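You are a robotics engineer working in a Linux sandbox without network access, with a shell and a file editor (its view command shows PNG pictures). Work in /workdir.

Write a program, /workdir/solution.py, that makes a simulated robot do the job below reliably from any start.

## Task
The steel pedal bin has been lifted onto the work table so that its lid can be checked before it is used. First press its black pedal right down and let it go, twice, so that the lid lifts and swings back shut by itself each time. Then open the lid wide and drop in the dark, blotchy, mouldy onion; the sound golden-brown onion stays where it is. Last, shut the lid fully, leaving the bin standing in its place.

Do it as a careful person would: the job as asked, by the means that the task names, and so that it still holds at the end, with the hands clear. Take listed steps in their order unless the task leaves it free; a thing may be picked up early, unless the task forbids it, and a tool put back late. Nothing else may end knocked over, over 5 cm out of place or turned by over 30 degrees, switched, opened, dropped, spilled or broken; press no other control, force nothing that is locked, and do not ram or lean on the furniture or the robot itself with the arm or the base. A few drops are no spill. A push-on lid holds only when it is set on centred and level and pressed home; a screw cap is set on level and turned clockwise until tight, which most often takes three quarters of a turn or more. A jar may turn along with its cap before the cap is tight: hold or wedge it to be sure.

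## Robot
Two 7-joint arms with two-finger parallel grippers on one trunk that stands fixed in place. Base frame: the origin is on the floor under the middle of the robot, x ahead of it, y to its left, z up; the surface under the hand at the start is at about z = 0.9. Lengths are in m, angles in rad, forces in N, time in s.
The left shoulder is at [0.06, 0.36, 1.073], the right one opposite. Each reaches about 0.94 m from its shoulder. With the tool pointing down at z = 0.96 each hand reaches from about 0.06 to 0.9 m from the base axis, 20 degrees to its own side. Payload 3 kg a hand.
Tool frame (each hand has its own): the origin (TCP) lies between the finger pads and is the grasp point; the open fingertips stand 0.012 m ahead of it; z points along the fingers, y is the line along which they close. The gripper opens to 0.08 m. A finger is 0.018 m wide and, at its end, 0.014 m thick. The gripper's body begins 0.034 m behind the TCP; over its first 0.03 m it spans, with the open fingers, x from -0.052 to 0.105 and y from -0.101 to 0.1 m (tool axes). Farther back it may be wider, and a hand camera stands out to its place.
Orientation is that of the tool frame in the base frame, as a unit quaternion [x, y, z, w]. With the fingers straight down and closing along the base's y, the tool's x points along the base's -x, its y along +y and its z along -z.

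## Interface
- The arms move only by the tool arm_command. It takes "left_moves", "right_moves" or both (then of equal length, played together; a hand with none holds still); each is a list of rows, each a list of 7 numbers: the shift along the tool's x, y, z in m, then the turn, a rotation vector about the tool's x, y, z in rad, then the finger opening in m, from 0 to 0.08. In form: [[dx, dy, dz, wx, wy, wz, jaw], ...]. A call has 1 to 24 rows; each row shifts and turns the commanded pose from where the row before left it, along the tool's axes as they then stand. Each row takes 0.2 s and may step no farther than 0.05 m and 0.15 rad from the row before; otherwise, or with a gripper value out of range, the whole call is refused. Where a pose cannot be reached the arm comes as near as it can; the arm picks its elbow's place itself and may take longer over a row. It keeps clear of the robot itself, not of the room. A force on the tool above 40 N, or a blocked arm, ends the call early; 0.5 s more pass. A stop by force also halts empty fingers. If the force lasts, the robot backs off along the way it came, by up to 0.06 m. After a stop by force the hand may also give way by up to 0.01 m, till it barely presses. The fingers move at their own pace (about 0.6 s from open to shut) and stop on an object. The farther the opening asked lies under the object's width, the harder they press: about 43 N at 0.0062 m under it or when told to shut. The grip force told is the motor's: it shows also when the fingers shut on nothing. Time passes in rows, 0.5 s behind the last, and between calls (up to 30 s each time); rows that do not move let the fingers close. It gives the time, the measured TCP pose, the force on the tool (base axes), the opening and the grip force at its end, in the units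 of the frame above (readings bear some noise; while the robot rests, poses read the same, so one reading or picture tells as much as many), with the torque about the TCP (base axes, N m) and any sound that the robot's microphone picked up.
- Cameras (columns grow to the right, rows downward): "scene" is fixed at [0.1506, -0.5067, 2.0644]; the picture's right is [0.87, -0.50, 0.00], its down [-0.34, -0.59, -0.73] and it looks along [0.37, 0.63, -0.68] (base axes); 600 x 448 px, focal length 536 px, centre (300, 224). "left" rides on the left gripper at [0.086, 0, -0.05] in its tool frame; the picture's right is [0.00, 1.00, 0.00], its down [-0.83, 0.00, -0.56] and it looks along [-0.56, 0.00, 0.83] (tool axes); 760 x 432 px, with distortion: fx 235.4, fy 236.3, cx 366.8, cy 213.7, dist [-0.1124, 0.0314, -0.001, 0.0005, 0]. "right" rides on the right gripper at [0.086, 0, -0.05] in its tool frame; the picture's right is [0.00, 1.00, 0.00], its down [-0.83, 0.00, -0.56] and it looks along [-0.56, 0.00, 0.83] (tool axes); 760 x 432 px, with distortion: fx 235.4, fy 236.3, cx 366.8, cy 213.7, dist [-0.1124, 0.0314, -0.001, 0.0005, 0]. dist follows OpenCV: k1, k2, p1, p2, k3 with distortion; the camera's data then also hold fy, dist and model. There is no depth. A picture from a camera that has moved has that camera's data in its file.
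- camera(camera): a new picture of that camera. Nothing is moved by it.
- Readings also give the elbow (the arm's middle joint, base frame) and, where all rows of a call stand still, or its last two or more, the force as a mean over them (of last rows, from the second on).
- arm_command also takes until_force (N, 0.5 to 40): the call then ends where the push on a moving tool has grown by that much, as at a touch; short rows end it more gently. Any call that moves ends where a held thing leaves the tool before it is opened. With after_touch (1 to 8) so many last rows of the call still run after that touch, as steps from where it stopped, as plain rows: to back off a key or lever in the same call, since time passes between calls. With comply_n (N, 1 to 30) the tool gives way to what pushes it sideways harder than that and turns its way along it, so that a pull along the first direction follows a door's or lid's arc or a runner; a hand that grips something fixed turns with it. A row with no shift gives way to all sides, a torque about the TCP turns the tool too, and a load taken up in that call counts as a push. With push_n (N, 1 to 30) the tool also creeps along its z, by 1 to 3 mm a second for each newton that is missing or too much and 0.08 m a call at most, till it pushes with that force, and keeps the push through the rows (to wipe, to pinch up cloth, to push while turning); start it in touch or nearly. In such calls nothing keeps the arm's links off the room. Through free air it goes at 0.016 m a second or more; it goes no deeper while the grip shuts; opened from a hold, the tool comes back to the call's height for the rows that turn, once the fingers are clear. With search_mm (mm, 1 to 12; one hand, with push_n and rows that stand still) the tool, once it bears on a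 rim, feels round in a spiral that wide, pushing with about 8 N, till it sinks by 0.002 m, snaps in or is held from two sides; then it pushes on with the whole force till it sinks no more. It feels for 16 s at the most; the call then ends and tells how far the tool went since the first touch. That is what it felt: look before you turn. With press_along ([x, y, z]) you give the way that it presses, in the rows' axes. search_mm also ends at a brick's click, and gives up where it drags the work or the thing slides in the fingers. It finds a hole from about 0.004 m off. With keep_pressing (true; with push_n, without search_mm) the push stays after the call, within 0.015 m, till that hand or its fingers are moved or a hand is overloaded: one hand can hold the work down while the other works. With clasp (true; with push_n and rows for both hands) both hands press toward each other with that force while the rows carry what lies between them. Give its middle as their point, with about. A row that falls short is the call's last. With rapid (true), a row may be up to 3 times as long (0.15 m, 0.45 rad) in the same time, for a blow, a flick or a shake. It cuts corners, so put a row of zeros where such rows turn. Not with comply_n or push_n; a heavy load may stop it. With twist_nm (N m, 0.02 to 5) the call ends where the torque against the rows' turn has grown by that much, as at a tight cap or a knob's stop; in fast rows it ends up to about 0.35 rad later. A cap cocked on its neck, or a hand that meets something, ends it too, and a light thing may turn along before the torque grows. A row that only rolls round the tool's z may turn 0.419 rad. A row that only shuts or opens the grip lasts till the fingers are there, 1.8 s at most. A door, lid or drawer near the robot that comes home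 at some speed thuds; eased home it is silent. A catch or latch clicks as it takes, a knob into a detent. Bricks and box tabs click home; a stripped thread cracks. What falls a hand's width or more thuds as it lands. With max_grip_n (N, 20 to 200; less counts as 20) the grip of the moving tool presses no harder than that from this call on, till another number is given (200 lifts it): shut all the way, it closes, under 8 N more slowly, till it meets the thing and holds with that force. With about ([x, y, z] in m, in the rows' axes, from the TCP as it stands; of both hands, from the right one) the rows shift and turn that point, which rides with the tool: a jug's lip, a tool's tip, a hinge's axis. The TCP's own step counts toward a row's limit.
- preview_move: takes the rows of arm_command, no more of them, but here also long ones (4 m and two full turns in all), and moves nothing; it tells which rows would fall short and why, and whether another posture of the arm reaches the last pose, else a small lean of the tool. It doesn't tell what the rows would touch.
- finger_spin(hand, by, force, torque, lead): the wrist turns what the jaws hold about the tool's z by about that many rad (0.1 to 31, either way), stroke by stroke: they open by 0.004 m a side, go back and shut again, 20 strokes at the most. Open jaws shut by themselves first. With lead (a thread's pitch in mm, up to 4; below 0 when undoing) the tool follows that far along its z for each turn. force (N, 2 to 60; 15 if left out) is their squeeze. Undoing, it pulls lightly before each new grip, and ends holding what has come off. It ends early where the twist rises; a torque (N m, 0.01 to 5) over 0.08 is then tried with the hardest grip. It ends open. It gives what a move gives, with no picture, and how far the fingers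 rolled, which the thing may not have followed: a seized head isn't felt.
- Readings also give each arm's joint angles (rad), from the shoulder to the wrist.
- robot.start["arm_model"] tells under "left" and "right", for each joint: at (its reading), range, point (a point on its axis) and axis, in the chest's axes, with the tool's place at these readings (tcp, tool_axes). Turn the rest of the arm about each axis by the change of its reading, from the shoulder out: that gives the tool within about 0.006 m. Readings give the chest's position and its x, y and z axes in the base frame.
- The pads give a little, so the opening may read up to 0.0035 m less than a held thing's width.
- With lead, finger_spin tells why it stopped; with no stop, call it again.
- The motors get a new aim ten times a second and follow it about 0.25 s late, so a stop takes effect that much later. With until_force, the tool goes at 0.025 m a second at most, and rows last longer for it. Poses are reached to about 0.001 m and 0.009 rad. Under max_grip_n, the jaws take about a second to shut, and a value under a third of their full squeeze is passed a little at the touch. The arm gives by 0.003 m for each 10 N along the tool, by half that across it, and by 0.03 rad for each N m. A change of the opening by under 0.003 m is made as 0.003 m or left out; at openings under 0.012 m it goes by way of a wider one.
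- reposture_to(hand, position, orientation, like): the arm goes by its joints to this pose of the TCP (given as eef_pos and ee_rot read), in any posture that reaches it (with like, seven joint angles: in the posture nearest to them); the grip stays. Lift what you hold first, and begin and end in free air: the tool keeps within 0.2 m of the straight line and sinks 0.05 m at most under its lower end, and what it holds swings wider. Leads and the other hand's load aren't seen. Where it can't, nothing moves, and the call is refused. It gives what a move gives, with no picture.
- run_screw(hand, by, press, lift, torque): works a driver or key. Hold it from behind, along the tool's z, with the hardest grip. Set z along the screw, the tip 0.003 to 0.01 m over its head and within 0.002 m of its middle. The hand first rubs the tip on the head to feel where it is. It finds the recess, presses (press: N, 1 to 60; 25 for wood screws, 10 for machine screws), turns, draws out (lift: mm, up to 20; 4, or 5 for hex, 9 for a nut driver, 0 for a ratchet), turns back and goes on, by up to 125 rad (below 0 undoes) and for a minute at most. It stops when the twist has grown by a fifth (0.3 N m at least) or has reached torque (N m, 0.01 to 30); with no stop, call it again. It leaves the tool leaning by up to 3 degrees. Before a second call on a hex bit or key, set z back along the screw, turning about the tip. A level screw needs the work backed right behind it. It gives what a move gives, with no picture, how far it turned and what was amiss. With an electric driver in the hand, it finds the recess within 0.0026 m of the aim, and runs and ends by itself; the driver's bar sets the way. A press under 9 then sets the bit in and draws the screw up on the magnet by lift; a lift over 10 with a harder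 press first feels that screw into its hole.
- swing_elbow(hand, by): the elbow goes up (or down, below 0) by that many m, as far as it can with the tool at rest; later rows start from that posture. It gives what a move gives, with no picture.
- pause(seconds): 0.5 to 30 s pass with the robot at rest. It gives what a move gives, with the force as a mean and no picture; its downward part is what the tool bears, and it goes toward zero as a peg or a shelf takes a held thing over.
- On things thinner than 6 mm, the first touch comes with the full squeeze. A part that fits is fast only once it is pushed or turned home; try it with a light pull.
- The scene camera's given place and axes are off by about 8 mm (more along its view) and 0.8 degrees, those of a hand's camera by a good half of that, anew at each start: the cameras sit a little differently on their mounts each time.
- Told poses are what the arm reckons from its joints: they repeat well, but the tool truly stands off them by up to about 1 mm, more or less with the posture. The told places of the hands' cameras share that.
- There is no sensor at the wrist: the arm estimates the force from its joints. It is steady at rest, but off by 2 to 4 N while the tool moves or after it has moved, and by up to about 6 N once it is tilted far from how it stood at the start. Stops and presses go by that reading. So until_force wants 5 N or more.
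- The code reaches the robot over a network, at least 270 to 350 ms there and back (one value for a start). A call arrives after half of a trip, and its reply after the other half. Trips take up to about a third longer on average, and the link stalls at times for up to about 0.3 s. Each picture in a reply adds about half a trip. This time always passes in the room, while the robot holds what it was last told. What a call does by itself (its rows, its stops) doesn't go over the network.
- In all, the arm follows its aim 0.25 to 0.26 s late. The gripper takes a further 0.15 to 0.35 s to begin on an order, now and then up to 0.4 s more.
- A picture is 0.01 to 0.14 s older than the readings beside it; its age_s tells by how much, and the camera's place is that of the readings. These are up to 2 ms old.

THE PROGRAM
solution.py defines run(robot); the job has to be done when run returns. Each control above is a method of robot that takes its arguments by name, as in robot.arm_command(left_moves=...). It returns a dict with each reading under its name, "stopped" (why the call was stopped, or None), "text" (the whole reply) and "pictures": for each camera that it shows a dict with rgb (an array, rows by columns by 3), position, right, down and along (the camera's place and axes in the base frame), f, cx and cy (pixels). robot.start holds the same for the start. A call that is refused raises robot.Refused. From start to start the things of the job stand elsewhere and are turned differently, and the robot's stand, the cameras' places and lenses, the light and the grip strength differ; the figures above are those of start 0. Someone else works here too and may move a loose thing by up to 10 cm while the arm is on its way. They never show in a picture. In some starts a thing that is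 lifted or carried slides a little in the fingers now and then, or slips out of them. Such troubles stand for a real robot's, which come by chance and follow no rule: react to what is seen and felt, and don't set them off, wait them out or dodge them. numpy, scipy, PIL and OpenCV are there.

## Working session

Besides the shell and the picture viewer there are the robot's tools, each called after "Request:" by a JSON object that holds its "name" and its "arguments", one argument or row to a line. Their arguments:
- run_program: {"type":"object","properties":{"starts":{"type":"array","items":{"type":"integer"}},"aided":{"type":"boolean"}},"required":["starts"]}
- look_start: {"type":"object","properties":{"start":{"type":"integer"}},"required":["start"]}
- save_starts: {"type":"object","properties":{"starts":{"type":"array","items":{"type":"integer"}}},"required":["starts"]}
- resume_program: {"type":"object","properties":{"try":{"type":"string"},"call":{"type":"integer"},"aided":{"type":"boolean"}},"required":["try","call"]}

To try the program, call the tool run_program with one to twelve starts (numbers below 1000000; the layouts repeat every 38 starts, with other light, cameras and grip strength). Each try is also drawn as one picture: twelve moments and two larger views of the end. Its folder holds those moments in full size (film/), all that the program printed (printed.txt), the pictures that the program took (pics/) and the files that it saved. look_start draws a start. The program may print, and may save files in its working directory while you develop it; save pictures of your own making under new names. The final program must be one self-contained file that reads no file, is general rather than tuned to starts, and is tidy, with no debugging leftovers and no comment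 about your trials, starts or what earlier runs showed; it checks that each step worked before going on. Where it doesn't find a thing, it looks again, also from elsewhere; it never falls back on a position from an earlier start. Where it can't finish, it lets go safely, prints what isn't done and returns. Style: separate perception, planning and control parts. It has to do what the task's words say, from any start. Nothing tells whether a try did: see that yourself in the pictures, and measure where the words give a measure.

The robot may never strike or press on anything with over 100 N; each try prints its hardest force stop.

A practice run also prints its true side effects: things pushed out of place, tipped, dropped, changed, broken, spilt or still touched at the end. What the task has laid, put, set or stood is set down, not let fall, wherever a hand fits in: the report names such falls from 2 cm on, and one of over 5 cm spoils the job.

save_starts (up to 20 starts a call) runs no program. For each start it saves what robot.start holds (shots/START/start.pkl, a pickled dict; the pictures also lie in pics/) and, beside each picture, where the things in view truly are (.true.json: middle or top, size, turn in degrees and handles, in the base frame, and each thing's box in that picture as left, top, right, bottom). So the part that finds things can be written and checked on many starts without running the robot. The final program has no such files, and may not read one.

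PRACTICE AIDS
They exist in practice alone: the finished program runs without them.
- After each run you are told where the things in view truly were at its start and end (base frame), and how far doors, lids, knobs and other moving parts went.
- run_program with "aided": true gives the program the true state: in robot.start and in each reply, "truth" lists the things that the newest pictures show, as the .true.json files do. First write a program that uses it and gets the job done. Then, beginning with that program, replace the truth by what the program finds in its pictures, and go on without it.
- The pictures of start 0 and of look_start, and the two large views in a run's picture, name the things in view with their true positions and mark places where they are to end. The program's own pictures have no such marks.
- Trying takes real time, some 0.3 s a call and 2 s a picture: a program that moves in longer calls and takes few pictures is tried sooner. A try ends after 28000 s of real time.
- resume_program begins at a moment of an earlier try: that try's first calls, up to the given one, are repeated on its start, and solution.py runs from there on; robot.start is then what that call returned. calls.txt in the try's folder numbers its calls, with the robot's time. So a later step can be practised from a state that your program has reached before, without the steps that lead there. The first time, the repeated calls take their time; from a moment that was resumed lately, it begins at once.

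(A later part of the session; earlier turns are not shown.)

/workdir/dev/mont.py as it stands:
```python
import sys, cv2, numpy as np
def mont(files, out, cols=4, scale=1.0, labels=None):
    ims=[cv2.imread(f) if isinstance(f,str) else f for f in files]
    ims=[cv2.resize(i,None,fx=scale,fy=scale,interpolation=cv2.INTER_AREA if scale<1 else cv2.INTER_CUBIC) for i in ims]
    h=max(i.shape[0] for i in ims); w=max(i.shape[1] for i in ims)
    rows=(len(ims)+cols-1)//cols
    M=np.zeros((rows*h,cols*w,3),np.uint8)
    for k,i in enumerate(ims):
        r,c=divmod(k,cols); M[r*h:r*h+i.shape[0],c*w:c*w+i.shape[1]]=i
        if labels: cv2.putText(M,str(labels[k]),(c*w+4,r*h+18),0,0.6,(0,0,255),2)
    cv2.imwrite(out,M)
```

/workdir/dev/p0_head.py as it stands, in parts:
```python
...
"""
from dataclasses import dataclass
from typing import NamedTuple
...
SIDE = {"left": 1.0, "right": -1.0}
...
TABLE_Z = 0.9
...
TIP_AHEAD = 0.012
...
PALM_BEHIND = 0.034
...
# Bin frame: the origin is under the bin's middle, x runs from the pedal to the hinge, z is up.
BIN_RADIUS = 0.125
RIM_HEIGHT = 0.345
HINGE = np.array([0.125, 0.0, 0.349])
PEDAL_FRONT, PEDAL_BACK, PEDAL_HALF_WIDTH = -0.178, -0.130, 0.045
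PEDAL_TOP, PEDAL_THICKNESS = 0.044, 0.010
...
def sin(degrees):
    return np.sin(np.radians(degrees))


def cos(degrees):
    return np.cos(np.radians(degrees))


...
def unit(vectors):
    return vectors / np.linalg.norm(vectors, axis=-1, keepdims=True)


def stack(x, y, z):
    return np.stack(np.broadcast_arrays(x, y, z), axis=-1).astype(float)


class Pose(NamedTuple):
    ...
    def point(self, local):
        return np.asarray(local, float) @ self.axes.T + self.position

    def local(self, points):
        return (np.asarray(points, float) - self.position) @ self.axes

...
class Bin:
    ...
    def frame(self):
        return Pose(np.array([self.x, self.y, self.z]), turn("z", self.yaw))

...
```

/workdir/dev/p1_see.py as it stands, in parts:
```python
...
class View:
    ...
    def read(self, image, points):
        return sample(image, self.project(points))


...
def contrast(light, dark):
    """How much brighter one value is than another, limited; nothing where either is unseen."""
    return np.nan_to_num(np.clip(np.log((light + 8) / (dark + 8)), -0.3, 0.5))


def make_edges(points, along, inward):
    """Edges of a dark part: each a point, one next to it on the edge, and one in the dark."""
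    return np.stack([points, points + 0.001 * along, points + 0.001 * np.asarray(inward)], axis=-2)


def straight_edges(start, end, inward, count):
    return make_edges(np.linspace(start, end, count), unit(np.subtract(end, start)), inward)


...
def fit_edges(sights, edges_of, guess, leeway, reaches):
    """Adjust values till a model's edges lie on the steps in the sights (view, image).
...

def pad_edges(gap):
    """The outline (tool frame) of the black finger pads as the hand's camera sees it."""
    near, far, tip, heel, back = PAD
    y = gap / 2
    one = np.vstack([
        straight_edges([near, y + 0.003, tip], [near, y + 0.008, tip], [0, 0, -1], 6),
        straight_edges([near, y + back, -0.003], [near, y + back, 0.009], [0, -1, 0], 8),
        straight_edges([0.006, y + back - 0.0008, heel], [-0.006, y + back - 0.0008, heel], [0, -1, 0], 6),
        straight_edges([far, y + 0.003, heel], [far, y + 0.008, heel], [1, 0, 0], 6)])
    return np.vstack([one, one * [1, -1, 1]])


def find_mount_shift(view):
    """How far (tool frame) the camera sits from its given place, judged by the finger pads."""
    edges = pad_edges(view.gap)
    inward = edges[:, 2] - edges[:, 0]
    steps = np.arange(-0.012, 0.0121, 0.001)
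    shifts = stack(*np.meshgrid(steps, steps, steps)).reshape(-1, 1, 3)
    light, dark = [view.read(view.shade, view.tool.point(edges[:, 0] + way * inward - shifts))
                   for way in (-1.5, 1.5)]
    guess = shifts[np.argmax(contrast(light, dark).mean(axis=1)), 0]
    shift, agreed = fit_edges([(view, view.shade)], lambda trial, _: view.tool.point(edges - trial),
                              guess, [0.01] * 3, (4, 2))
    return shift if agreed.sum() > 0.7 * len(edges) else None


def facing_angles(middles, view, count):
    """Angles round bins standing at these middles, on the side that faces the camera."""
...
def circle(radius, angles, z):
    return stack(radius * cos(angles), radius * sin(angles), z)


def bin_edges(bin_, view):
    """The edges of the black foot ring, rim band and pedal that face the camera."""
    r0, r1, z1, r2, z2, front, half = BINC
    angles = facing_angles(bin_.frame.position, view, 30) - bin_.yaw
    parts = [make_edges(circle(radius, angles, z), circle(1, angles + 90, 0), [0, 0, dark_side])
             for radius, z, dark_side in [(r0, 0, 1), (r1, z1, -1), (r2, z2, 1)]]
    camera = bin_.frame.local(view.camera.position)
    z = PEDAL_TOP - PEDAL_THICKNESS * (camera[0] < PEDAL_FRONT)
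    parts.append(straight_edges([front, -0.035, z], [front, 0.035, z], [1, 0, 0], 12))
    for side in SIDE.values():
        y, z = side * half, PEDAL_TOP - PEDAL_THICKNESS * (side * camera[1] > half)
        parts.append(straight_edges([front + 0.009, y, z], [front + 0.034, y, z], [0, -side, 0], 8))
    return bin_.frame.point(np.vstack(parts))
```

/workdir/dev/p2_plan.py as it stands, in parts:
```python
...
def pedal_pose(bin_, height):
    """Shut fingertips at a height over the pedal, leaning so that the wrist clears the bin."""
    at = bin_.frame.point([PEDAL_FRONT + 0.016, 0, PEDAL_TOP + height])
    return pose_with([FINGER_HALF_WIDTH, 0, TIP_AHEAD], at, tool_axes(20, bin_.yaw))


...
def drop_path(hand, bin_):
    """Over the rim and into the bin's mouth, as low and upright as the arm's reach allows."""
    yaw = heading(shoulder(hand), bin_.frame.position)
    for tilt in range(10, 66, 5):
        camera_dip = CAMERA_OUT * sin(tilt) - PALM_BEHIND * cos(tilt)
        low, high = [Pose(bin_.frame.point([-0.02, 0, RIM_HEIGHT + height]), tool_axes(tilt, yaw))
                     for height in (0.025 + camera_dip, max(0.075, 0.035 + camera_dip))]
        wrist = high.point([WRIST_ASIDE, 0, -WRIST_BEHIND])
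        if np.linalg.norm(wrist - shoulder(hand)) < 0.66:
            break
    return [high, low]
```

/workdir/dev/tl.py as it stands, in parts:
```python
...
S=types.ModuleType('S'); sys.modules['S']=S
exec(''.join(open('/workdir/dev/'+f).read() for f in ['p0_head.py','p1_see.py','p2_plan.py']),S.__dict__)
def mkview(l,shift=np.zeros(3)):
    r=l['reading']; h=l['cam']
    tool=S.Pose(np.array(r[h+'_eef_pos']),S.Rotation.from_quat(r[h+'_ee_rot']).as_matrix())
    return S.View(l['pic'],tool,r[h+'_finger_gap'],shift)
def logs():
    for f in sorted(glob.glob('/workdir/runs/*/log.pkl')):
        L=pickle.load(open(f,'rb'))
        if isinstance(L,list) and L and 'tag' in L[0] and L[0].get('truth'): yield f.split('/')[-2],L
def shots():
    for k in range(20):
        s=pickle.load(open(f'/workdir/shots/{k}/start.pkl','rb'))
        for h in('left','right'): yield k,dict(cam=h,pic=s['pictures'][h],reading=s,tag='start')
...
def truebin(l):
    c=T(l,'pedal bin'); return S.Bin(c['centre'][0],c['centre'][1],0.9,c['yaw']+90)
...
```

View /workdir/dev/m1.png

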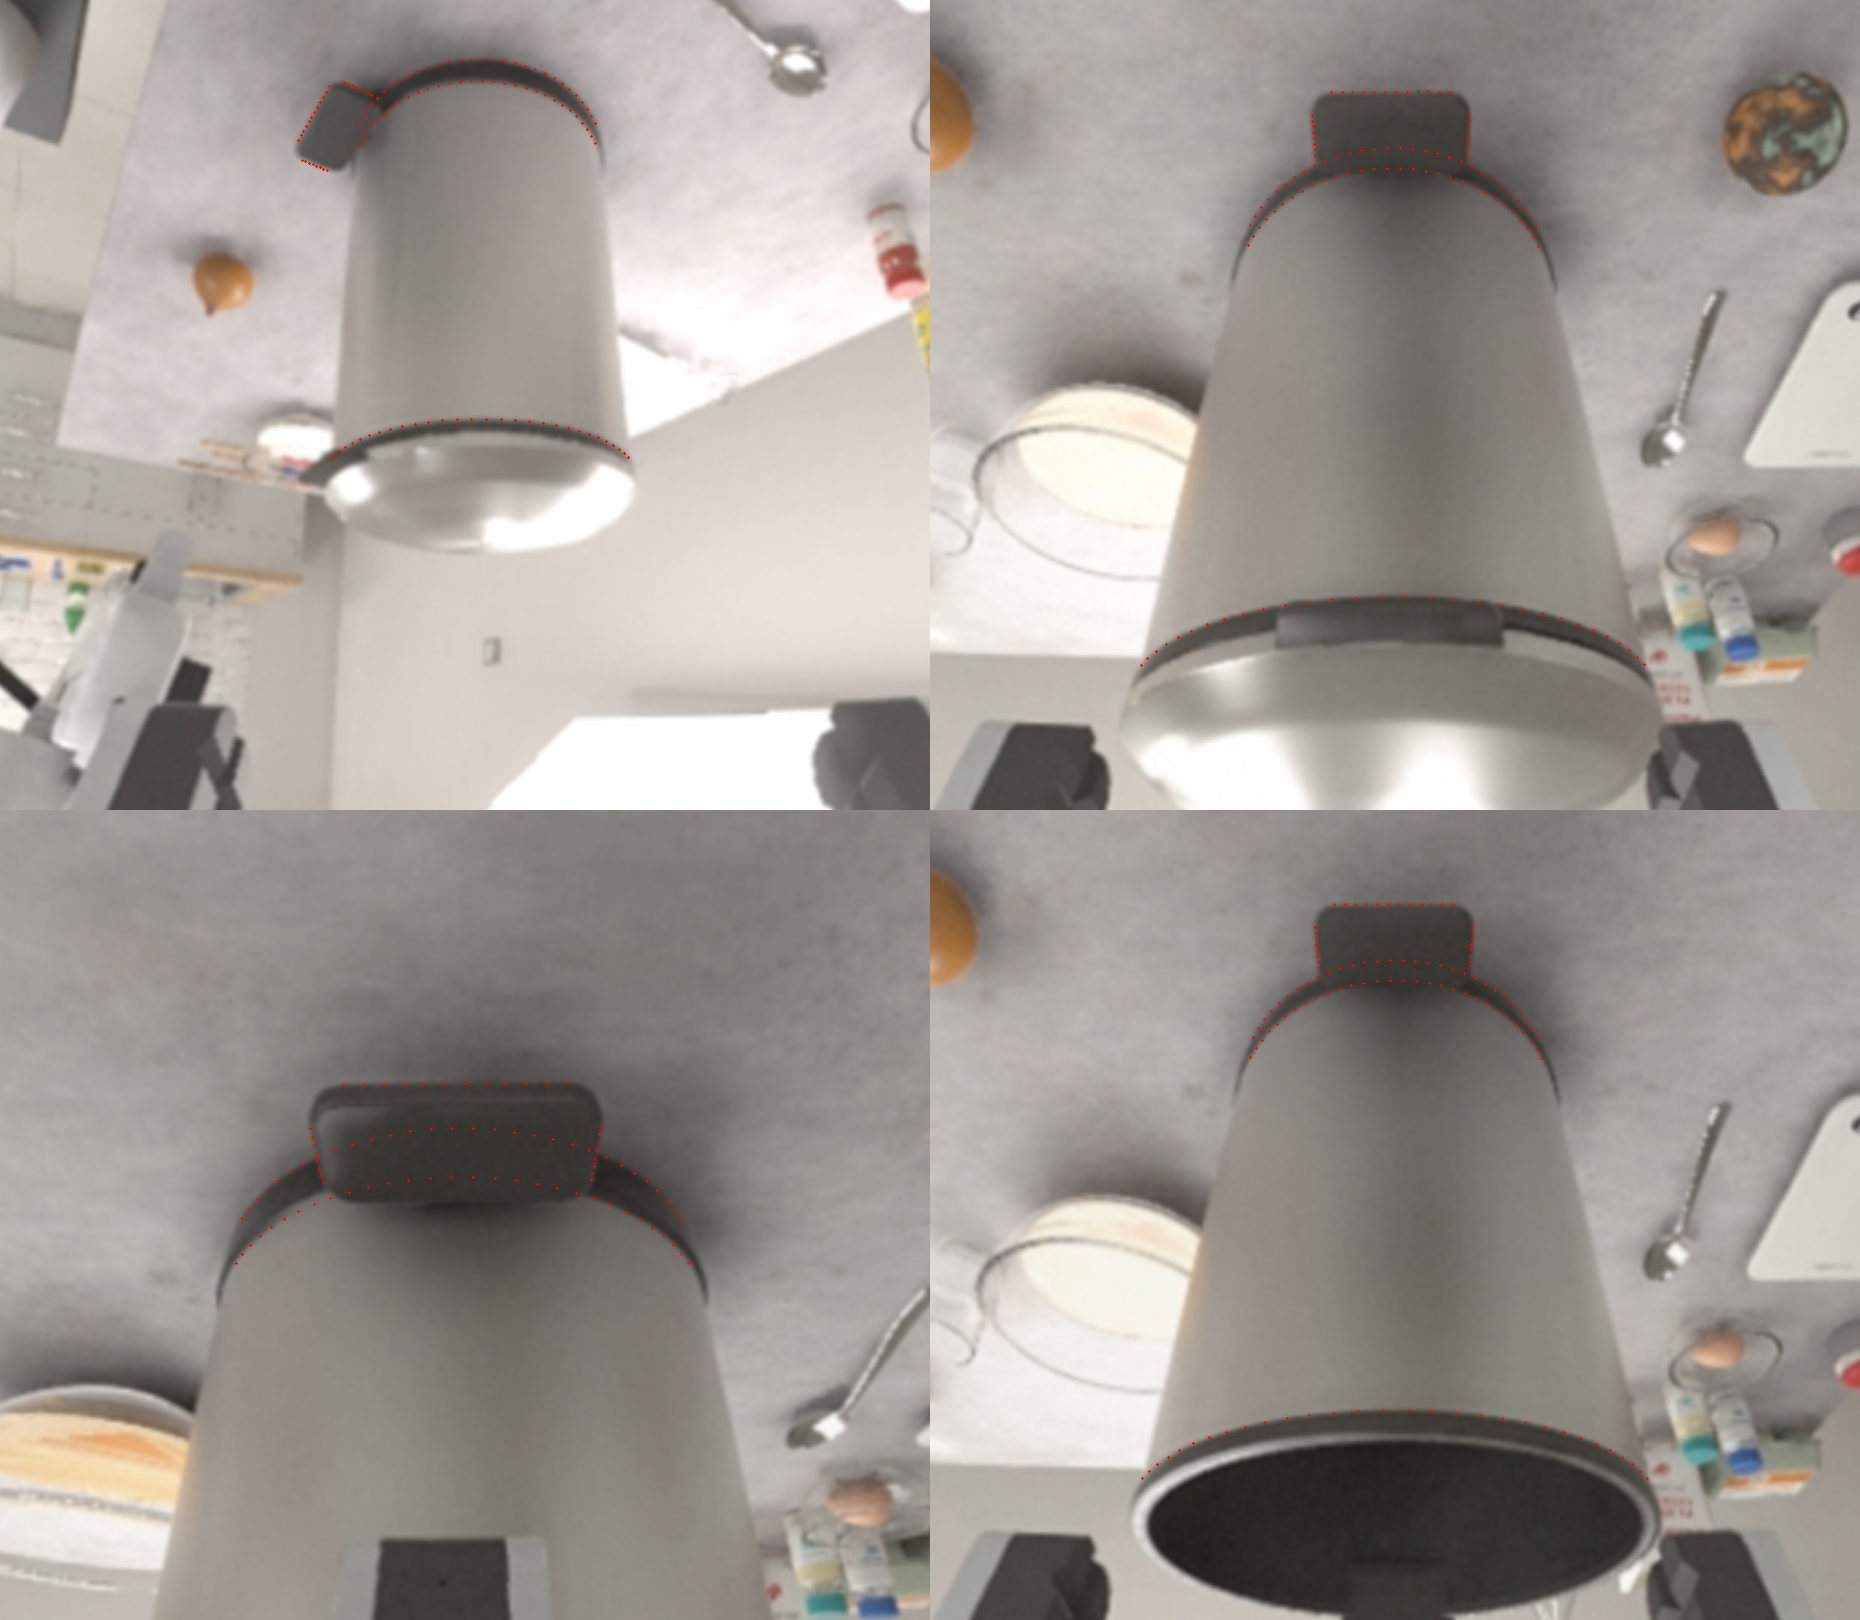

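```bash
cd /workdir; python3 - <<'EOF'
s=open('dev/p0_head.py').read()
import re
s=re.sub(r'PAD = .*\nBINC = .*\n','PAD_NEAR, PAD_FAR, PAD_HEEL, PAD_THICKNESS = 0.0067, -0.0114, -0.0032, 0.0107\n',s)
s=s.replace('''BIN_RADIUS = 0.125
RIM_HEIGHT = 0.345''','''BIN_RADIUS, WALL_RADIUS = 0.123, 0.121
FOOT_HEIGHT, BAND_HEIGHT, RIM_HEIGHT = 0.025, 0.3375, 0.347''')
s=s.replace('-0.178, -0.130, 0.045','-0.173, -0.127, 0.046')
open('dev/p0_head.py','w').write(s)
s=open('dev/p2_plan.py').read()
s=s.replace('PEDAL_FRONT + 0.016','PEDAL_FRONT + 0.013').replace('RIM_HEIGHT + height]','RIM_HEIGHT + height]')
open('dev/p2_plan.py','w').write(s)

s=open('dev/p1_see.py').read()
a=s.index('def pad_edges'); b=s.index('def find_mount_shift')
s=s[:a]+'''def pad_edges(gap):
    """The outline (tool frame) of the black finger pads as the hand's camera sees it."""
    inner, outer, back = gap / 2 + np.array([0.003, 0.008, PAD_THICKNESS])
    root = back - 0.0008
    one = np.vstack([
        straight_edges([PAD_NEAR, inner, TIP_AHEAD], [PAD_NEAR, outer, TIP_AHEAD], [0, 0, -1], 6),
        straight_edges([PAD_NEAR, back, -0.002], [PAD_NEAR, back, 0.010], [0, -1, 0], 8),
        straight_edges([0.004, root, PAD_HEEL], [-0.008, root, PAD_HEEL], [0, -1, 0], 6),
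        straight_edges([PAD_FAR, inner, PAD_HEEL], [PAD_FAR, outer, PAD_HEEL], [1, 0, 0], 6)])
    return np.vstack([one, one * [1, -1, 1]])


'''+s[b:]
s=s.replace("steps = np.arange(-0.012, 0.0121, 0.001)","steps = np.linspace(-0.018, 0.018, 31)")
a=s.index('def bin_edges')
s=s[:a]+'''def bin_edges(bin_, view):
    """The edges of the black foot ring, rim band and pedal that face the camera."""
    angles = facing_angles(bin_.frame.position, view, 30) - bin_.yaw
    rings = [(BIN_RADIUS, 0, 1), (WALL_RADIUS, FOOT_HEIGHT, -1), (BIN_RADIUS, BAND_HEIGHT, 1)]
    parts = [make_edges(circle(radius, angles, z), circle(1, angles + 90, 0), [0, 0, dark_side])
             for radius, z, dark_side in rings]
    camera = bin_.frame.local(view.camera.position)
    x, z = PEDAL_FRONT, PEDAL_TOP - PEDAL_THICKNESS * (camera[0] < PEDAL_FRONT)
    parts.append(straight_edges([x, -0.035, z], [x, 0.035, z], [1, 0, 0], 12))
    for side in SIDE.values():
        y = side * PEDAL_HALF_WIDTH
        z = PEDAL_TOP - PEDAL_THICKNESS * (side * camera[1] > PEDAL_HALF_WIDTH)
        parts.append(straight_edges([x + 0.009, y, z], [x + 0.034, y, z], [0, -side, 0], 8))
    return bin_.frame.point(np.vstack(parts))


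def table_grid(step, z):
    """Places over the part of the table that the arms can reach."""
    x, y = np.meshgrid(np.arange(0.2, 1.0, step), np.arange(-0.8, 0.8, step))
    return stack(x, y, z).reshape(-1, 3)


def bin_likeness(view, middles):
    """How well a black foot ring and a black rim band show round each of these middles."""
    angles = facing_angles(middles, view, 11)

    def shade(radius, z):
        return view.read(view.shade_of_room, middles[:, None] + circle(radius, angles, z))

    foot = contrast(np.minimum(shade(WALL_RADIUS, 0.045), shade(BIN_RADIUS + 0.012, 0)),
                    shade(BIN_RADIUS, FOOT_HEIGHT / 2))
    band = contrast(shade(WALL_RADIUS, BAND_HEIGHT - 0.012), shade(BIN_RADIUS, BAND_HEIGHT + 0.004))
    return foot.mean(axis=1) + band.mean(axis=1)


def pedal_likeness(view, bin_):
    """How well a black pedal shows against the table where this bin would have it."""
    middle = (PEDAL_FRONT + PEDAL_BACK) / 2
    inside = [[middle, -0.035], [middle, 0.035]] + [[PEDAL_FRONT + 0.01, y] for y in (-0.03, 0, 0.03)]
    outside = [[middle, -0.06], [middle, 0.06]] + [[PEDAL_FRONT - 0.018, y] for y in (-0.03, 0, 0.03)]
    light, dark = [view.read(view.shade_of_room, bin_.frame.point(stack(*np.transpose(xy), PEDAL_TOP)))
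                   for xy in (outside, inside)]
    return contrast(light, dark).mean()


def find_bin(views):
    """The bin as these views show it, or None."""
    middles = table_grid(0.006, TABLE_Z)
    middle = middles[np.argmax(sum(bin_likeness(view, middles) for view in views))]
    yaw = max(range(-100, 101, 3),
              key=lambda yaw: sum(pedal_likeness(view, Bin(*middle, yaw)) for view in views))
    values, agreed = fit_edges([(view, view.shade_of_room) for view in views],
                               lambda trial, view: bin_edges(Bin(*trial), view),
                               [*middle, yaw], [0.05, 0.05, 0.001, 20], (6, 4, 3))
    DEBUG.update(n=len(agreed), share=agreed.mean())
    return Bin(*values) if len(agreed) >= 60 and agreed.mean() > 0.5 else None

DEBUG = {}
'''
open('dev/p1_see.py','w').write(s)
EOF
cat > dev/t3.py <<'EOF'
from tl import *
import time,collections
E=collections.defaultdict(list)
for r,L in logs():
    sh={h:S.find_mount_shift(mkview([l for l in L if l['cam']==h][0])) for h in('left','right')}
    print(r,{h:(s*1000).round(1) for h,s in sh.items()})
    V=lambda l: mkview(l,sh[l['cam']])
    by=collections.defaultdict(list)
    for l in L: by[l['tag']].append(l)
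    sets={'survey2':by['survey'],'surveyL':by['survey'][:1],'surveyR':by['survey'][1:],'front':by['front'][:1],'watch':by['watch'][:1],'front+watch':by['front'][:1]+by['watch'][:1],'low':by['low'],'low+watch':by['low']+by['watch'][:1],'front3':by['front3'],'open':by['open'][:1],'pressed':by['pressed'],'released':by['released'][:1],'hover':by['hover']}
    for k,ls in sets.items():
        if not ls: continue
        t=time.time(); b=S.find_bin([V(l) for l in ls]); tb=truebin(ls[0])
        e=np.full(4,np.nan) if b is None else np.array([(b.x-tb.x)*1e3,(b.y-tb.y)*1e3,(b.z-tb.z)*1e3,b.yaw-tb.yaw])
        E[k].append(np.r_[e,S.DEBUG['n'],S.DEBUG['share'],time.time()-t])
np.set_printoptions(precision=2)
for k,v in E.items():
    v=np.array(v); print(f'{k:12s} mean',np.nanmean(v[:,:4],0),'max',np.nanmax(abs(v[:,:4]),0),'none',np.isnan(v[:,0]).sum(),'n',v[:,4].min(),'share',v[:,5].min().round(2),v[:,5].max().round(2),'t',v[:,6].max().round(2))
ok=[S.find_mount_shift(mkview(l)) for k,l in shots()]; print('start pics none:',sum(s is None for s in ok)); A=np.array([s for s in ok if s is not None])*1000; print(A.mean(0),A.std(0),abs(A).max(0))
EOF
cd dev; time python3 t3.py 2>&1 | grep -v -i warn
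```

```text
008_start1 {'left': array([ 0.8, -3.9, -4.1]), 'right': array([-4.2,  1.6,  7.9])}
009_start3 {'left': array([ 1.9,  1.9, -7. ]), 'right': array([ 6. ,  1.3, -7. ])}
009_start9 {'left': array([ 7.6, -6.1, -9.5]), 'right': array([ 3.3, -2.1,  2.1])}
010_start38 {'left': array([ 2. ,  1.3, -1.7]), 'right': array([0.4, 3.5, 1.7])}
010_start41 {'left': array([ 1.7,  2.2, -1.7]), 'right': array([-4.6,  1.5,  9.1])}
010_start48 {'left': array([-2.8, -0.7,  0.4]), 'right': array([-7. , -1.1,  3.8])}
010_start50 {'left': array([-2.9, -8.4,  5.8]), 'right': array([2.8, 4.3, 6.1])}
survey2      mean [-0.29 -1.35 -1.95 -0.19] max [5.3  3.76 4.09 0.72] none 0 n 220.0 share 0.77 0.88 t 0.77
surveyL      mean [ -0.75  -0.44  -1.03 -10.59] max [ 3.86  2.79  3.13 36.76] none 0 n 102.0 share 0.73 0.9 t 0.4
surveyR      mean [-0.79 -1.62 -1.   -0.07] max [6.13 4.93 2.17 0.48] none 0 n 118.0 share 0.8 0.88 t 0.39
front        mean [-1.01 -1.13 -0.22 -0.03] max [4.91 3.38 1.06 0.62] none 0 n 114.0 share 0.85 0.86 t 0.39
watch        mean [-1.07  0.85 -0.56 -0.46] max [5.8  4.16 1.35 1.  ] none 0 n 118.0 share 0.88 0.93 t 0.4
front+watch  mean [-0.34 -0.55 -1.19  0.03] max [5.81 3.28 3.31 0.59] none 0 n 233.0 share 0.72 0.89 t 0.76
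low          mean [ 3.65 -1.35 -6.3  -1.83] max [ 8.24  1.37 12.42  2.2 ] none 5 n 88.0 share 0.34 0.61 t 0.42
low+watch    mean [ 0.34 -0.56 -1.53 -2.42] max [6.81 2.79 5.27 7.26] none 0 n 206.0 share 0.63 0.77 t 0.82
open         mean [-1.02  0.77 -0.63 -0.45] max [5.41 3.79 1.64 1.05] none 0 n 118.0 share 0.9 0.94 t 0.38
pressed      mean [ -2.05   0.93  -0.34 -29.28] max [ 7.26  4.08  0.92 42.77] none 0 n 118.0 share 0.75 0.82 t 0.46
released     mean [ -0.65   0.67  -0.67 -36.74] max [ 5.5   3.75  1.37 64.16] none 0 n 118.0 share 0.71 0.79 t 0.4
hover        mean [-250.35  325.74  -29.18   56.9 ] max [250.35 325.74  29.18  56.9 ] none 6 n 68.0 share 0.0 0.82 t 2.28
front3       mean [-0.74 -1.03  0.01 -0.06] max [4.14 3.08 0.88 0.5 ] none 0 n 115.0 share 0.85 0.86 t 0.38
start pics none: 0
[ 0.01  1.03 -0.48] [4.51 2.94 5.38] [12.37  7.78 10.58]
real	1m8.786s
user	0m59.767s
sys	0m8.992s
```

```bash
cd /workdir; cat > dev/p1_see.py <<'EOF'
# --------------------------------------------------------------------------------------
# Perception
# --------------------------------------------------------------------------------------

class View:
    """A hand camera's picture, in which points of the room can be looked up.

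    The mount is how the camera sits off its given place: a shift in the tool's axes and a
    rotation vector in its own.
    """

    def __init__(self, hand, picture, tool, gap, mount):
        self.hand, self.tool, self.gap = hand, tool, gap
        self.given = Pose(np.asarray(picture["position"], float),
                          np.column_stack([picture[key] for key in ("right", "down", "along")]))
        self.focal = np.array([picture["f"], picture.get("fy", picture["f"])])
        self.centre = np.array([picture["cx"], picture["cy"]])
        self.distortion = picture.get("dist", np.zeros(5))
        self.set_mount(mount)
        self.rgb = cv2.GaussianBlur(np.asarray(picture["rgb"], np.float32), (0, 0), 0.6)
        self.shade = self.rgb.mean(axis=2)
        hidden = self.hand_mask()
        self.room_shade = np.where(hidden, np.nan, self.shade)
        self.room_blue = np.where(hidden, np.nan, self.rgb[:, :, 2])

    def set_mount(self, mount):
        self.mount = mount
        self.camera = Pose(self.given.position + self.tool.axes @ mount[:3],
                           self.given.axes @ Rotation.from_rotvec(mount[3:]).as_matrix())

    def mounted(self, mount):
        view = copy.copy(self)
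        view.set_mount(mount)
        return view

    def project(self, points):
        """Pixels (column, row) of points; not a number where they are far out of view."""
        local = self.camera.local(points)
        in_front = local[..., 2] > 0.4 * np.linalg.norm(local[..., :2], axis=-1)
        depth = np.where(in_front, local[..., 2], np.nan)
        x, y = local[..., 0] / depth, local[..., 1] / depth
        k1, k2, p1, p2, k3 = self.distortion
        r2 = x * x + y * y
        scale = 1 + r2 * (k1 + r2 * (k2 + r2 * k3))
        bent = np.stack([x * scale + 2 * p1 * x * y + p2 * (r2 + 2 * x * x),
                         y * scale + 2 * p2 * x * y + p1 * (r2 + 2 * y * y)], axis=-1)
        return bent * self.focal + self.centre

    def hand_mask(self):
        """The pixels that the hand's own fingers and palm hide."""
        mask = np.zeros(self.shade.shape, np.uint8)
        sections = [(0.009, -0.003, 0.016, 0.014), (0.010, -0.003, 0.024, -0.006),
                    (0.016, 0.0, 0.034, -PALM_BEHIND)]
        for side in SIDE.values():
            corners = [[x, side * (self.gap / 2 + y), z] for half, inner, outer, z in sections
                       for x in (-half, half) for y in (inner, outer)]
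            pixels = self.project(self.tool.point(corners)).astype(np.int32)
            cv2.fillConvexPoly(mask, cv2.convexHull(pixels), 1)
        mask[int(self.project(self.tool.point([0.025, 0, -PALM_BEHIND]))[1]):] = 1
        return mask > 0

    def read(self, image, points):
        return sample(image, self.project(points))


class Sight(NamedTuple):
    """Edges that should show in one of a view's images."""
    view: View
    image: np.ndarray
    edges: np.ndarray


def sample(image, pixels):
    """Values of an image at pixels; not a number outside of it."""
    where = np.nan_to_num(np.moveaxis(pixels[..., ::-1], -1, 0), nan=-9.0)
    return map_coordinates(image, where, order=1, cval=np.nan)


def contrast(light, dark):
    """How much brighter one value is than another, limited; nothing where either is unseen."""
    return np.nan_to_num(np.clip(np.log((light + 8) / (dark + 8)), -0.3, 0.5))


def circle(radius, angles, z):
    return stack(radius * cos(angles), radius * sin(angles), z)


def make_edges(points, along, inward):
    """Edges of a dark part: each a point, one next to it on the edge, and one in the dark."""
    return np.stack([points, points + 0.001 * along, points + 0.001 * np.asarray(inward)], axis=-2)


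def straight_edges(start, end, inward, count):
    return make_edges(np.linspace(start, end, count), unit(np.subtract(end, start)), inward)


def match_edges(sight, reach):
    """For each edge: the pixel of the clearest dark-to-light step near it, the normal, and
    the step's contrast (not a number where the edge is out of view)."""
    pixels = sight.view.project(sight.edges)
    normals = unit(pixels[:, 1] - pixels[:, 0])[:, ::-1] * [1, -1]
    normals *= -np.sign(np.sum(normals * (pixels[:, 2] - pixels[:, 0]), axis=1))[:, None]
    offsets = np.arange(-reach - 1, reach + 1.01, 0.125)
    profile = sample(sight.image, pixels[:, :1] + offsets[:, None] * normals[:, None])
    dark, light, offsets = profile[:, :-16], profile[:, 16:], offsets[8:-8]
    best = np.argmax(np.nan_to_num(light - dark) * (1 - 0.2 * (offsets / reach) ** 2), axis=1)
    each = np.arange(len(pixels))
    height = contrast(light[each, best], dark[each, best])
    height[np.isnan(profile).any(axis=1)] = np.nan
    return pixels[:, 0] + offsets[best, None] * normals, normals, height


def fit_edges(sights_of, guess, leeway, reaches):
    """Adjust values till the sights that follow from them lie on the pictures' steps.

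    Gives the values and, for each sight, how many of its edges agree and how many are in view.
    """
    def misses(trial):
        return [np.where(height > 0.1, np.sum(
                    (sight.view.project(sight.edges[:, 0]) - steps) * normals, axis=1), np.nan)
                for sight, (steps, normals, height) in zip(sights_of(trial), matches)]

    def residuals(trial):
        pixels = np.nan_to_num(np.concatenate(misses(trial)))
        return np.append(pixels / np.hypot(1, pixels * 3 / reach) ** 0.7, (trial - guess) / leeway)

    values = guess = np.asarray(guess, float)
    for reach in reaches:
        matches = [match_edges(sight, reach) for sight in sights_of(values)]
        values = least_squares(residuals, values, x_scale=leeway, xtol=1e-5, ftol=1e-4).x
    return (values, np.array([np.sum(np.abs(miss) < 1.5) for miss in misses(values)]),
            np.array([np.sum(~np.isnan(height)) for _, _, height in matches]))


def pad_sight(view):
    """The outline of the black finger pads, which tells how the camera sits on the hand."""
    inner, outer, back = view.gap / 2 + np.array([0.003, 0.008, PAD_THICKNESS])
    root = back - 0.0008
    one = np.vstack([
        straight_edges([PAD_NEAR, inner, TIP_AHEAD], [PAD_NEAR, outer, TIP_AHEAD], [0, 0, -1], 6),
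        straight_edges([PAD_NEAR, back, -0.002], [PAD_NEAR, back, 0.010], [0, -1, 0], 8),
        straight_edges([0.004, root, PAD_HEEL], [-0.008, root, PAD_HEEL], [0, -1, 0], 6),
        straight_edges([PAD_FAR, inner, PAD_HEEL], [PAD_FAR, outer, PAD_HEEL], [1, 0, 0], 6)])
    return Sight(view, view.shade, view.tool.point(np.vstack([one, one * [1, -1, 1]])))


def find_mount(view):
    """The camera's mount as far as the finger pads tell it, or None."""
    view = view.mounted(np.zeros(6))
    edges = pad_sight(view).edges
    steps = np.linspace(-0.018, 0.018, 31)
    shifts = stack(*np.meshgrid(steps, steps, steps)).reshape(-1, 3)
    points = edges[:, 0] - (shifts @ view.tool.axes.T)[:, None]
    light, dark = [view.read(view.shade, points + way * (edges[:, 2] - edges[:, 0]))
                   for way in (-1.5, 1.5)]
    shift = shifts[np.argmax(contrast(light, dark).mean(axis=1))]
    mount, agreed, _ = fit_edges(lambda trial: [pad_sight(view.mounted(trial))],
                                 [*shift, 0, 0, 0], MOUNT_LEEWAY, (4, 2))
    return mount if agreed[0] > 0.7 * len(edges) else None


def facing_angles(middles, view, count):
    """Angles round bins standing at these middles, on the side that faces the camera."""
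    toward = view.camera.position[:2] - middles[..., :2]
    facing = np.degrees(np.arctan2(toward[..., 1], toward[..., 0]))
    distance = np.maximum(np.linalg.norm(toward, axis=-1), BIN_RADIUS)
    spread = 0.9 * np.degrees(np.arccos(BIN_RADIUS / distance))
    return facing[..., None] + spread[..., None] * np.linspace(-1, 1, count)


def rings_sight(view, bin_):
    """The edges of the bin's black foot ring and rim band that face the camera."""
    angles = facing_angles(bin_.frame.position, view, 30)
    rings = [(BIN_RADIUS, 0, 1), (WALL_RADIUS, FOOT_HEIGHT, -1), (BIN_RADIUS, BAND_HEIGHT, 1)]
    edges = [make_edges(circle(radius, angles, z), circle(1, angles + 90, 0), [0, 0, dark_side])
             for radius, z, dark_side in rings]
    return Sight(view, view.room_shade, np.vstack(edges) + bin_.frame.position)


def pedal_sight(view, bin_):
    """The black pedal's outline against the table."""
    camera = bin_.frame.local(view.given.position)
    x, z = PEDAL_FRONT, PEDAL_TOP - PEDAL_THICKNESS * (camera[0] < PEDAL_FRONT)
    edges = [straight_edges([x, -0.035, z], [x, 0.035, z], [1, 0, 0], 12)]
    for side in SIDE.values():
        y = side * PEDAL_HALF_WIDTH
        z = PEDAL_TOP - PEDAL_THICKNESS * (side * camera[1] > PEDAL_HALF_WIDTH)
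        edges.append(straight_edges([x + 0.009, y, z], [x + 0.034, y, z], [0, -side, 0], 8))
    return Sight(view, view.room_shade, bin_.frame.point(np.vstack(edges)))


def table_grid(step, z):
    """Places over the part of the table that the arms can reach."""
    x, y = np.meshgrid(np.arange(0.2, 1.0, step), np.arange(-0.8, 0.8, step))
    return stack(x, y, z).reshape(-1, 3)


def bin_likeness(view, middles):
    """How well a black foot ring and a black rim band show round each of these middles."""
    angles = facing_angles(middles, view, 11)

    def shade(radius, z):
        return view.read(view.room_shade, middles[:, None] + circle(radius, angles, z))

    foot = contrast(np.minimum(shade(WALL_RADIUS, 0.045), shade(BIN_RADIUS + 0.012, 0)),
                    shade(BIN_RADIUS, FOOT_HEIGHT / 2))
    band = contrast(shade(WALL_RADIUS, BAND_HEIGHT - 0.012), shade(BIN_RADIUS, BAND_HEIGHT + 0.004))
    return foot.mean(axis=1) + band.mean(axis=1)


def outline_likeness(sight, margin):
    """How much lighter it is just outside of a sight's edges than just inside."""
    points, inward = sight.edges[:, 0], unit(sight.edges[:, 2] - sight.edges[:, 0])
    light, dark = [sight.view.read(sight.image, points + way * inward) for way in (-margin, margin)]
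    return contrast(light, dark).mean()


def fit_bin(views, guess):
    """Fit the bin and the cameras' mounts together; None where the views don't bear it out."""
    hands = sorted({view.hand for view in views})

    def sights_of(trial):
        bin_, mounts = Bin(*trial[:4]), dict(zip(hands, trial[4:].reshape(-1, 6)))
        mounted = [view.mounted(mounts[view.hand]) for view in views]
        return [sight for view in mounted
                for sight in (rings_sight(view, bin_), pedal_sight(view, bin_), pad_sight(view))]

    mounts = {view.hand: view.mount for view in views}
    values, agreed, in_view = fit_edges(
        sights_of, np.concatenate([astuple(guess)] + [mounts[hand] for hand in hands]),
        np.concatenate([BIN_LEEWAY] + [MOUNT_LEEWAY] * len(hands)), (6, 4, 3))
    DEBUG.update(agreed=agreed, in_view=in_view)
    rings_fit = agreed[0::3].sum() >= max(40, 0.6 * in_view[0::3].sum())
    if not rings_fit or agreed[1::3].max() < 18:
        return None
    return Bin(*values[:4]), dict(zip(hands, values[4:].reshape(-1, 6)))


def find_bin(views):
    """The bin as these views show it, with the cameras' refined mounts, or None."""
    middles = table_grid(0.006, TABLE_Z)
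    middle = middles[np.argmax(sum(bin_likeness(view, middles) for view in views))]
    turned = [Bin(*middle, yaw) for yaw in range(-100, 101, 2)]
    return fit_bin(views, max(turned, key=lambda bin_: sum(
        outline_likeness(pedal_sight(view, bin_), 0.009) for view in views)))

DEBUG = {}
MOUNT_LEEWAY = np.array([0.006] * 3 + [0.005] * 3)
BIN_LEEWAY = np.array([0.05, 0.05, 0.0005, 20])
EOF
sed -i 's/^from dataclasses import dataclass/import copy\nfrom dataclasses import astuple, dataclass/' dev/p0_head.py
sed -i 's/def mkview(l,shift=np.zeros(3)):/def mkview(l,shift=np.zeros(6)):/; s/return S.View(l\[.pic.\],tool/return S.View(h,l["pic"],tool/' dev/tl.py
cat > dev/t3.py <<'EOF'
from tl import *
import time,collections
from multiprocessing import Pool
def one(a):
    r,L=a; E={}
    sh={h:S.find_mount(mkview([l for l in L if l['cam']==h][0])) for h in('left','right')}
    by=collections.defaultdict(list)
    for l in L: by[l['tag']].append(l)
    fw=by['front'][:1]+by['watch'][:1]
    sets={'survey2':by['survey'],'surveyL':by['survey'][:1],'surveyR':by['survey'][1:],'front':by['front'][:1],'watch':by['watch'][:1],'front+watch':fw,'all4':by['survey']+fw,
     '*front':by['front'][:1],'*fw':fw,'*low+watch':by['low']+by['watch'][:1],'*front3':by['front3'],'*open':by['open'][:1],'*pressed':by['pressed'],'*released':by['released'][:1]}
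    for k,ls in sets.items():
        if not ls: continue
        t=time.time(); f=S.find_bin([mkview(l,sh[l['cam']]) for l in ls]); tb=truebin(ls[0]); b=f and f[0]
        if k=='all4': sh=f[1]; print(r,[np.r_[m[:3]*1000,np.degrees(m[3:])].round(2) for m in sh.values()])
        e=np.full(4,np.nan) if b is None else np.array([(b.x-tb.x)*1e3,(b.y-tb.y)*1e3,(b.z-tb.z)*1e3,b.yaw-tb.yaw])
        ag,iv=S.DEBUG['agreed'],S.DEBUG['in_view']
        E[k]=np.r_[e,ag[0::3].sum()/iv[0::3].sum(),ag[1::3].max(),time.time()-t]
    return E
np.set_printoptions(precision=2)
with Pool(4) as p: Es=p.map(one,list(logs()))
for k in Es[-1]:
    v=np.array([E[k] for E in Es if k in E]); print(f'{k:12s} mean',np.nanmean(v[:,:4],0),'max',np.nanmax(abs(v[:,:4]),0),'none',np.isnan(v[:,0]).sum(),'share',v[:,4].min().round(2),'pedal',v[:,5].min(),v[:,5].max(),'t',v[:,6].max().round(2))
EOF
cd dev; nproc; time OMP_NUM_THREADS=1 python3 t3.py 2>&1 | grep -v -i warn
```

```text
2
010_start38 [array([ 2.83,  0.54, -1.22, -0.28,  0.4 , -0.22]), array([ 1.26,  4.36,  1.51, -0.28, -0.12,  0.14])]
008_start1 [array([ 0.42, -5.15, -3.58, -0.32,  0.39, -0.11]), array([-4.07,  0.99,  8.31, -0.37,  0.37, -0.1 ])]
010_start41 [array([ 1.88,  2.55, -1.23, -0.39, -0.15, -0.09]), array([-4.42,  1.22,  8.5 ,  0.34,  0.14, -0.07])]
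009_start9 [array([ 7.18, -5.66, -9.12,  0.01, -0.  ,  0.29]), array([ 2.89, -2.54,  2.01,  0.11,  0.22, -0.11])]
010_start50 [array([-3.34, -8.82,  5.73,  0.09,  0.01,  0.23]), array([2.59, 4.11, 5.84, 0.01, 0.14, 0.39])]
009_start3 [array([ 1.99,  2.28, -6.69, -0.09, -0.16, -0.32]), array([ 6.26,  1.06, -6.52, -0.25,  0.2 ,  0.27])]
010_start48 [array([-3.01, -1.28,  0.27,  0.12,  0.  , -0.45]), array([-6.85, -0.58,  3.89, -0.17, -0.39, -0.09])]
  v=np.array([E[k] for E in Es if k in E]); print(f'{k:12s} mean',np.nanmean(v[:,:4],0),'max',np.nanmax(abs(v[:,:4]),0),'none',np.isnan(v[:,0]).sum(),'share',v[:,4].min().round(2),'pedal',v[:,5].min(),v[:,5].max(),'t',v[:,6].max().round(2))
  v=np.array([E[k] for E in Es if k in E]); print(f'{k:12s} mean',np.nanmean(v[:,:4],0),'max',np.nanmax(abs(v[:,:4]),0),'none',np.isnan(v[:,0]).sum(),'share',v[:,4].min().round(2),'pedal',v[:,5].min(),v[:,5].max(),'t',v[:,6].max().round(2))
survey2      mean [-1.49 -1.37 -0.33 -0.17] max [3.47 3.92 0.52 0.35] none 0 share 0.81 pedal 25.0 28.0 t 2.34
surveyL      mean [-1.67 -0.58 -0.18 -0.27] max [4.48 2.63 0.25 0.87] none 0 share 0.79 pedal 25.0 28.0 t 1.11
surveyR      mean [-1.77 -1.71 -0.18 -0.11] max [3.62 4.56 0.37 0.34] none 0 share 0.74 pedal 25.0 28.0 t 1.13
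front        mean [-1.88 -0.71  0.04 -0.15] max [3.28 1.67 0.24 0.4 ] none 0 share 0.8 pedal 28.0 28.0 t 1.01
watch        mean [-1.68  0.03 -0.08 -0.29] max [4.4  2.02 0.24 0.87] none 0 share 0.86 pedal 25.0 28.0 t 1.06
front+watch  mean [-1.5  -0.7  -0.06 -0.18] max [3.01 1.46 0.34 0.33] none 0 share 0.83 pedal 28.0 28.0 t 2.17
all4         mean [-0.38 -0.28 -0.36 -0.11] max [1.39 1.39 0.59 0.34] none 0 share 0.82 pedal 28.0 28.0 t 4.6
*front       mean [-1.5  -0.25 -0.02 -0.07] max [2.5  0.94 0.2  0.41] none 0 share 0.8 pedal 28.0 28.0 t 0.97
*fw          mean [-1.13 -0.35 -0.1  -0.13] max [1.97 1.   0.31 0.37] none 0 share 0.83 pedal 28.0 28.0 t 2.0
*low+watch   mean [-0.59  2.04 -0.02 -1.51] max [1.5  3.65 0.14 2.05] none 0 share 0.73 pedal 21.0 28.0 t 2.33
*front3      mean [-0.7  -0.65  0.2  -0.1 ] max [1.43 2.18 0.4  0.39] none 0 share 0.8 pedal 28.0 28.0 t 0.98
*open        mean [-0.69 -0.63 -0.05 -0.18] max [1.82 2.61 0.14 0.3 ] none 0 share 0.88 pedal 25.0 28.0 t 0.97
*pressed     mean [nan nan nan nan] max [nan nan nan nan] none 7 share 0.9 pedal 7.0 15.0 t 1.04
*released    mean [nan nan nan nan] max [nan nan nan nan] none 7 share 0.84 pedal 6.0 13.0 t 1.06
real	0m41.256s
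user	1m11.309s
sys	0m8.631s
```

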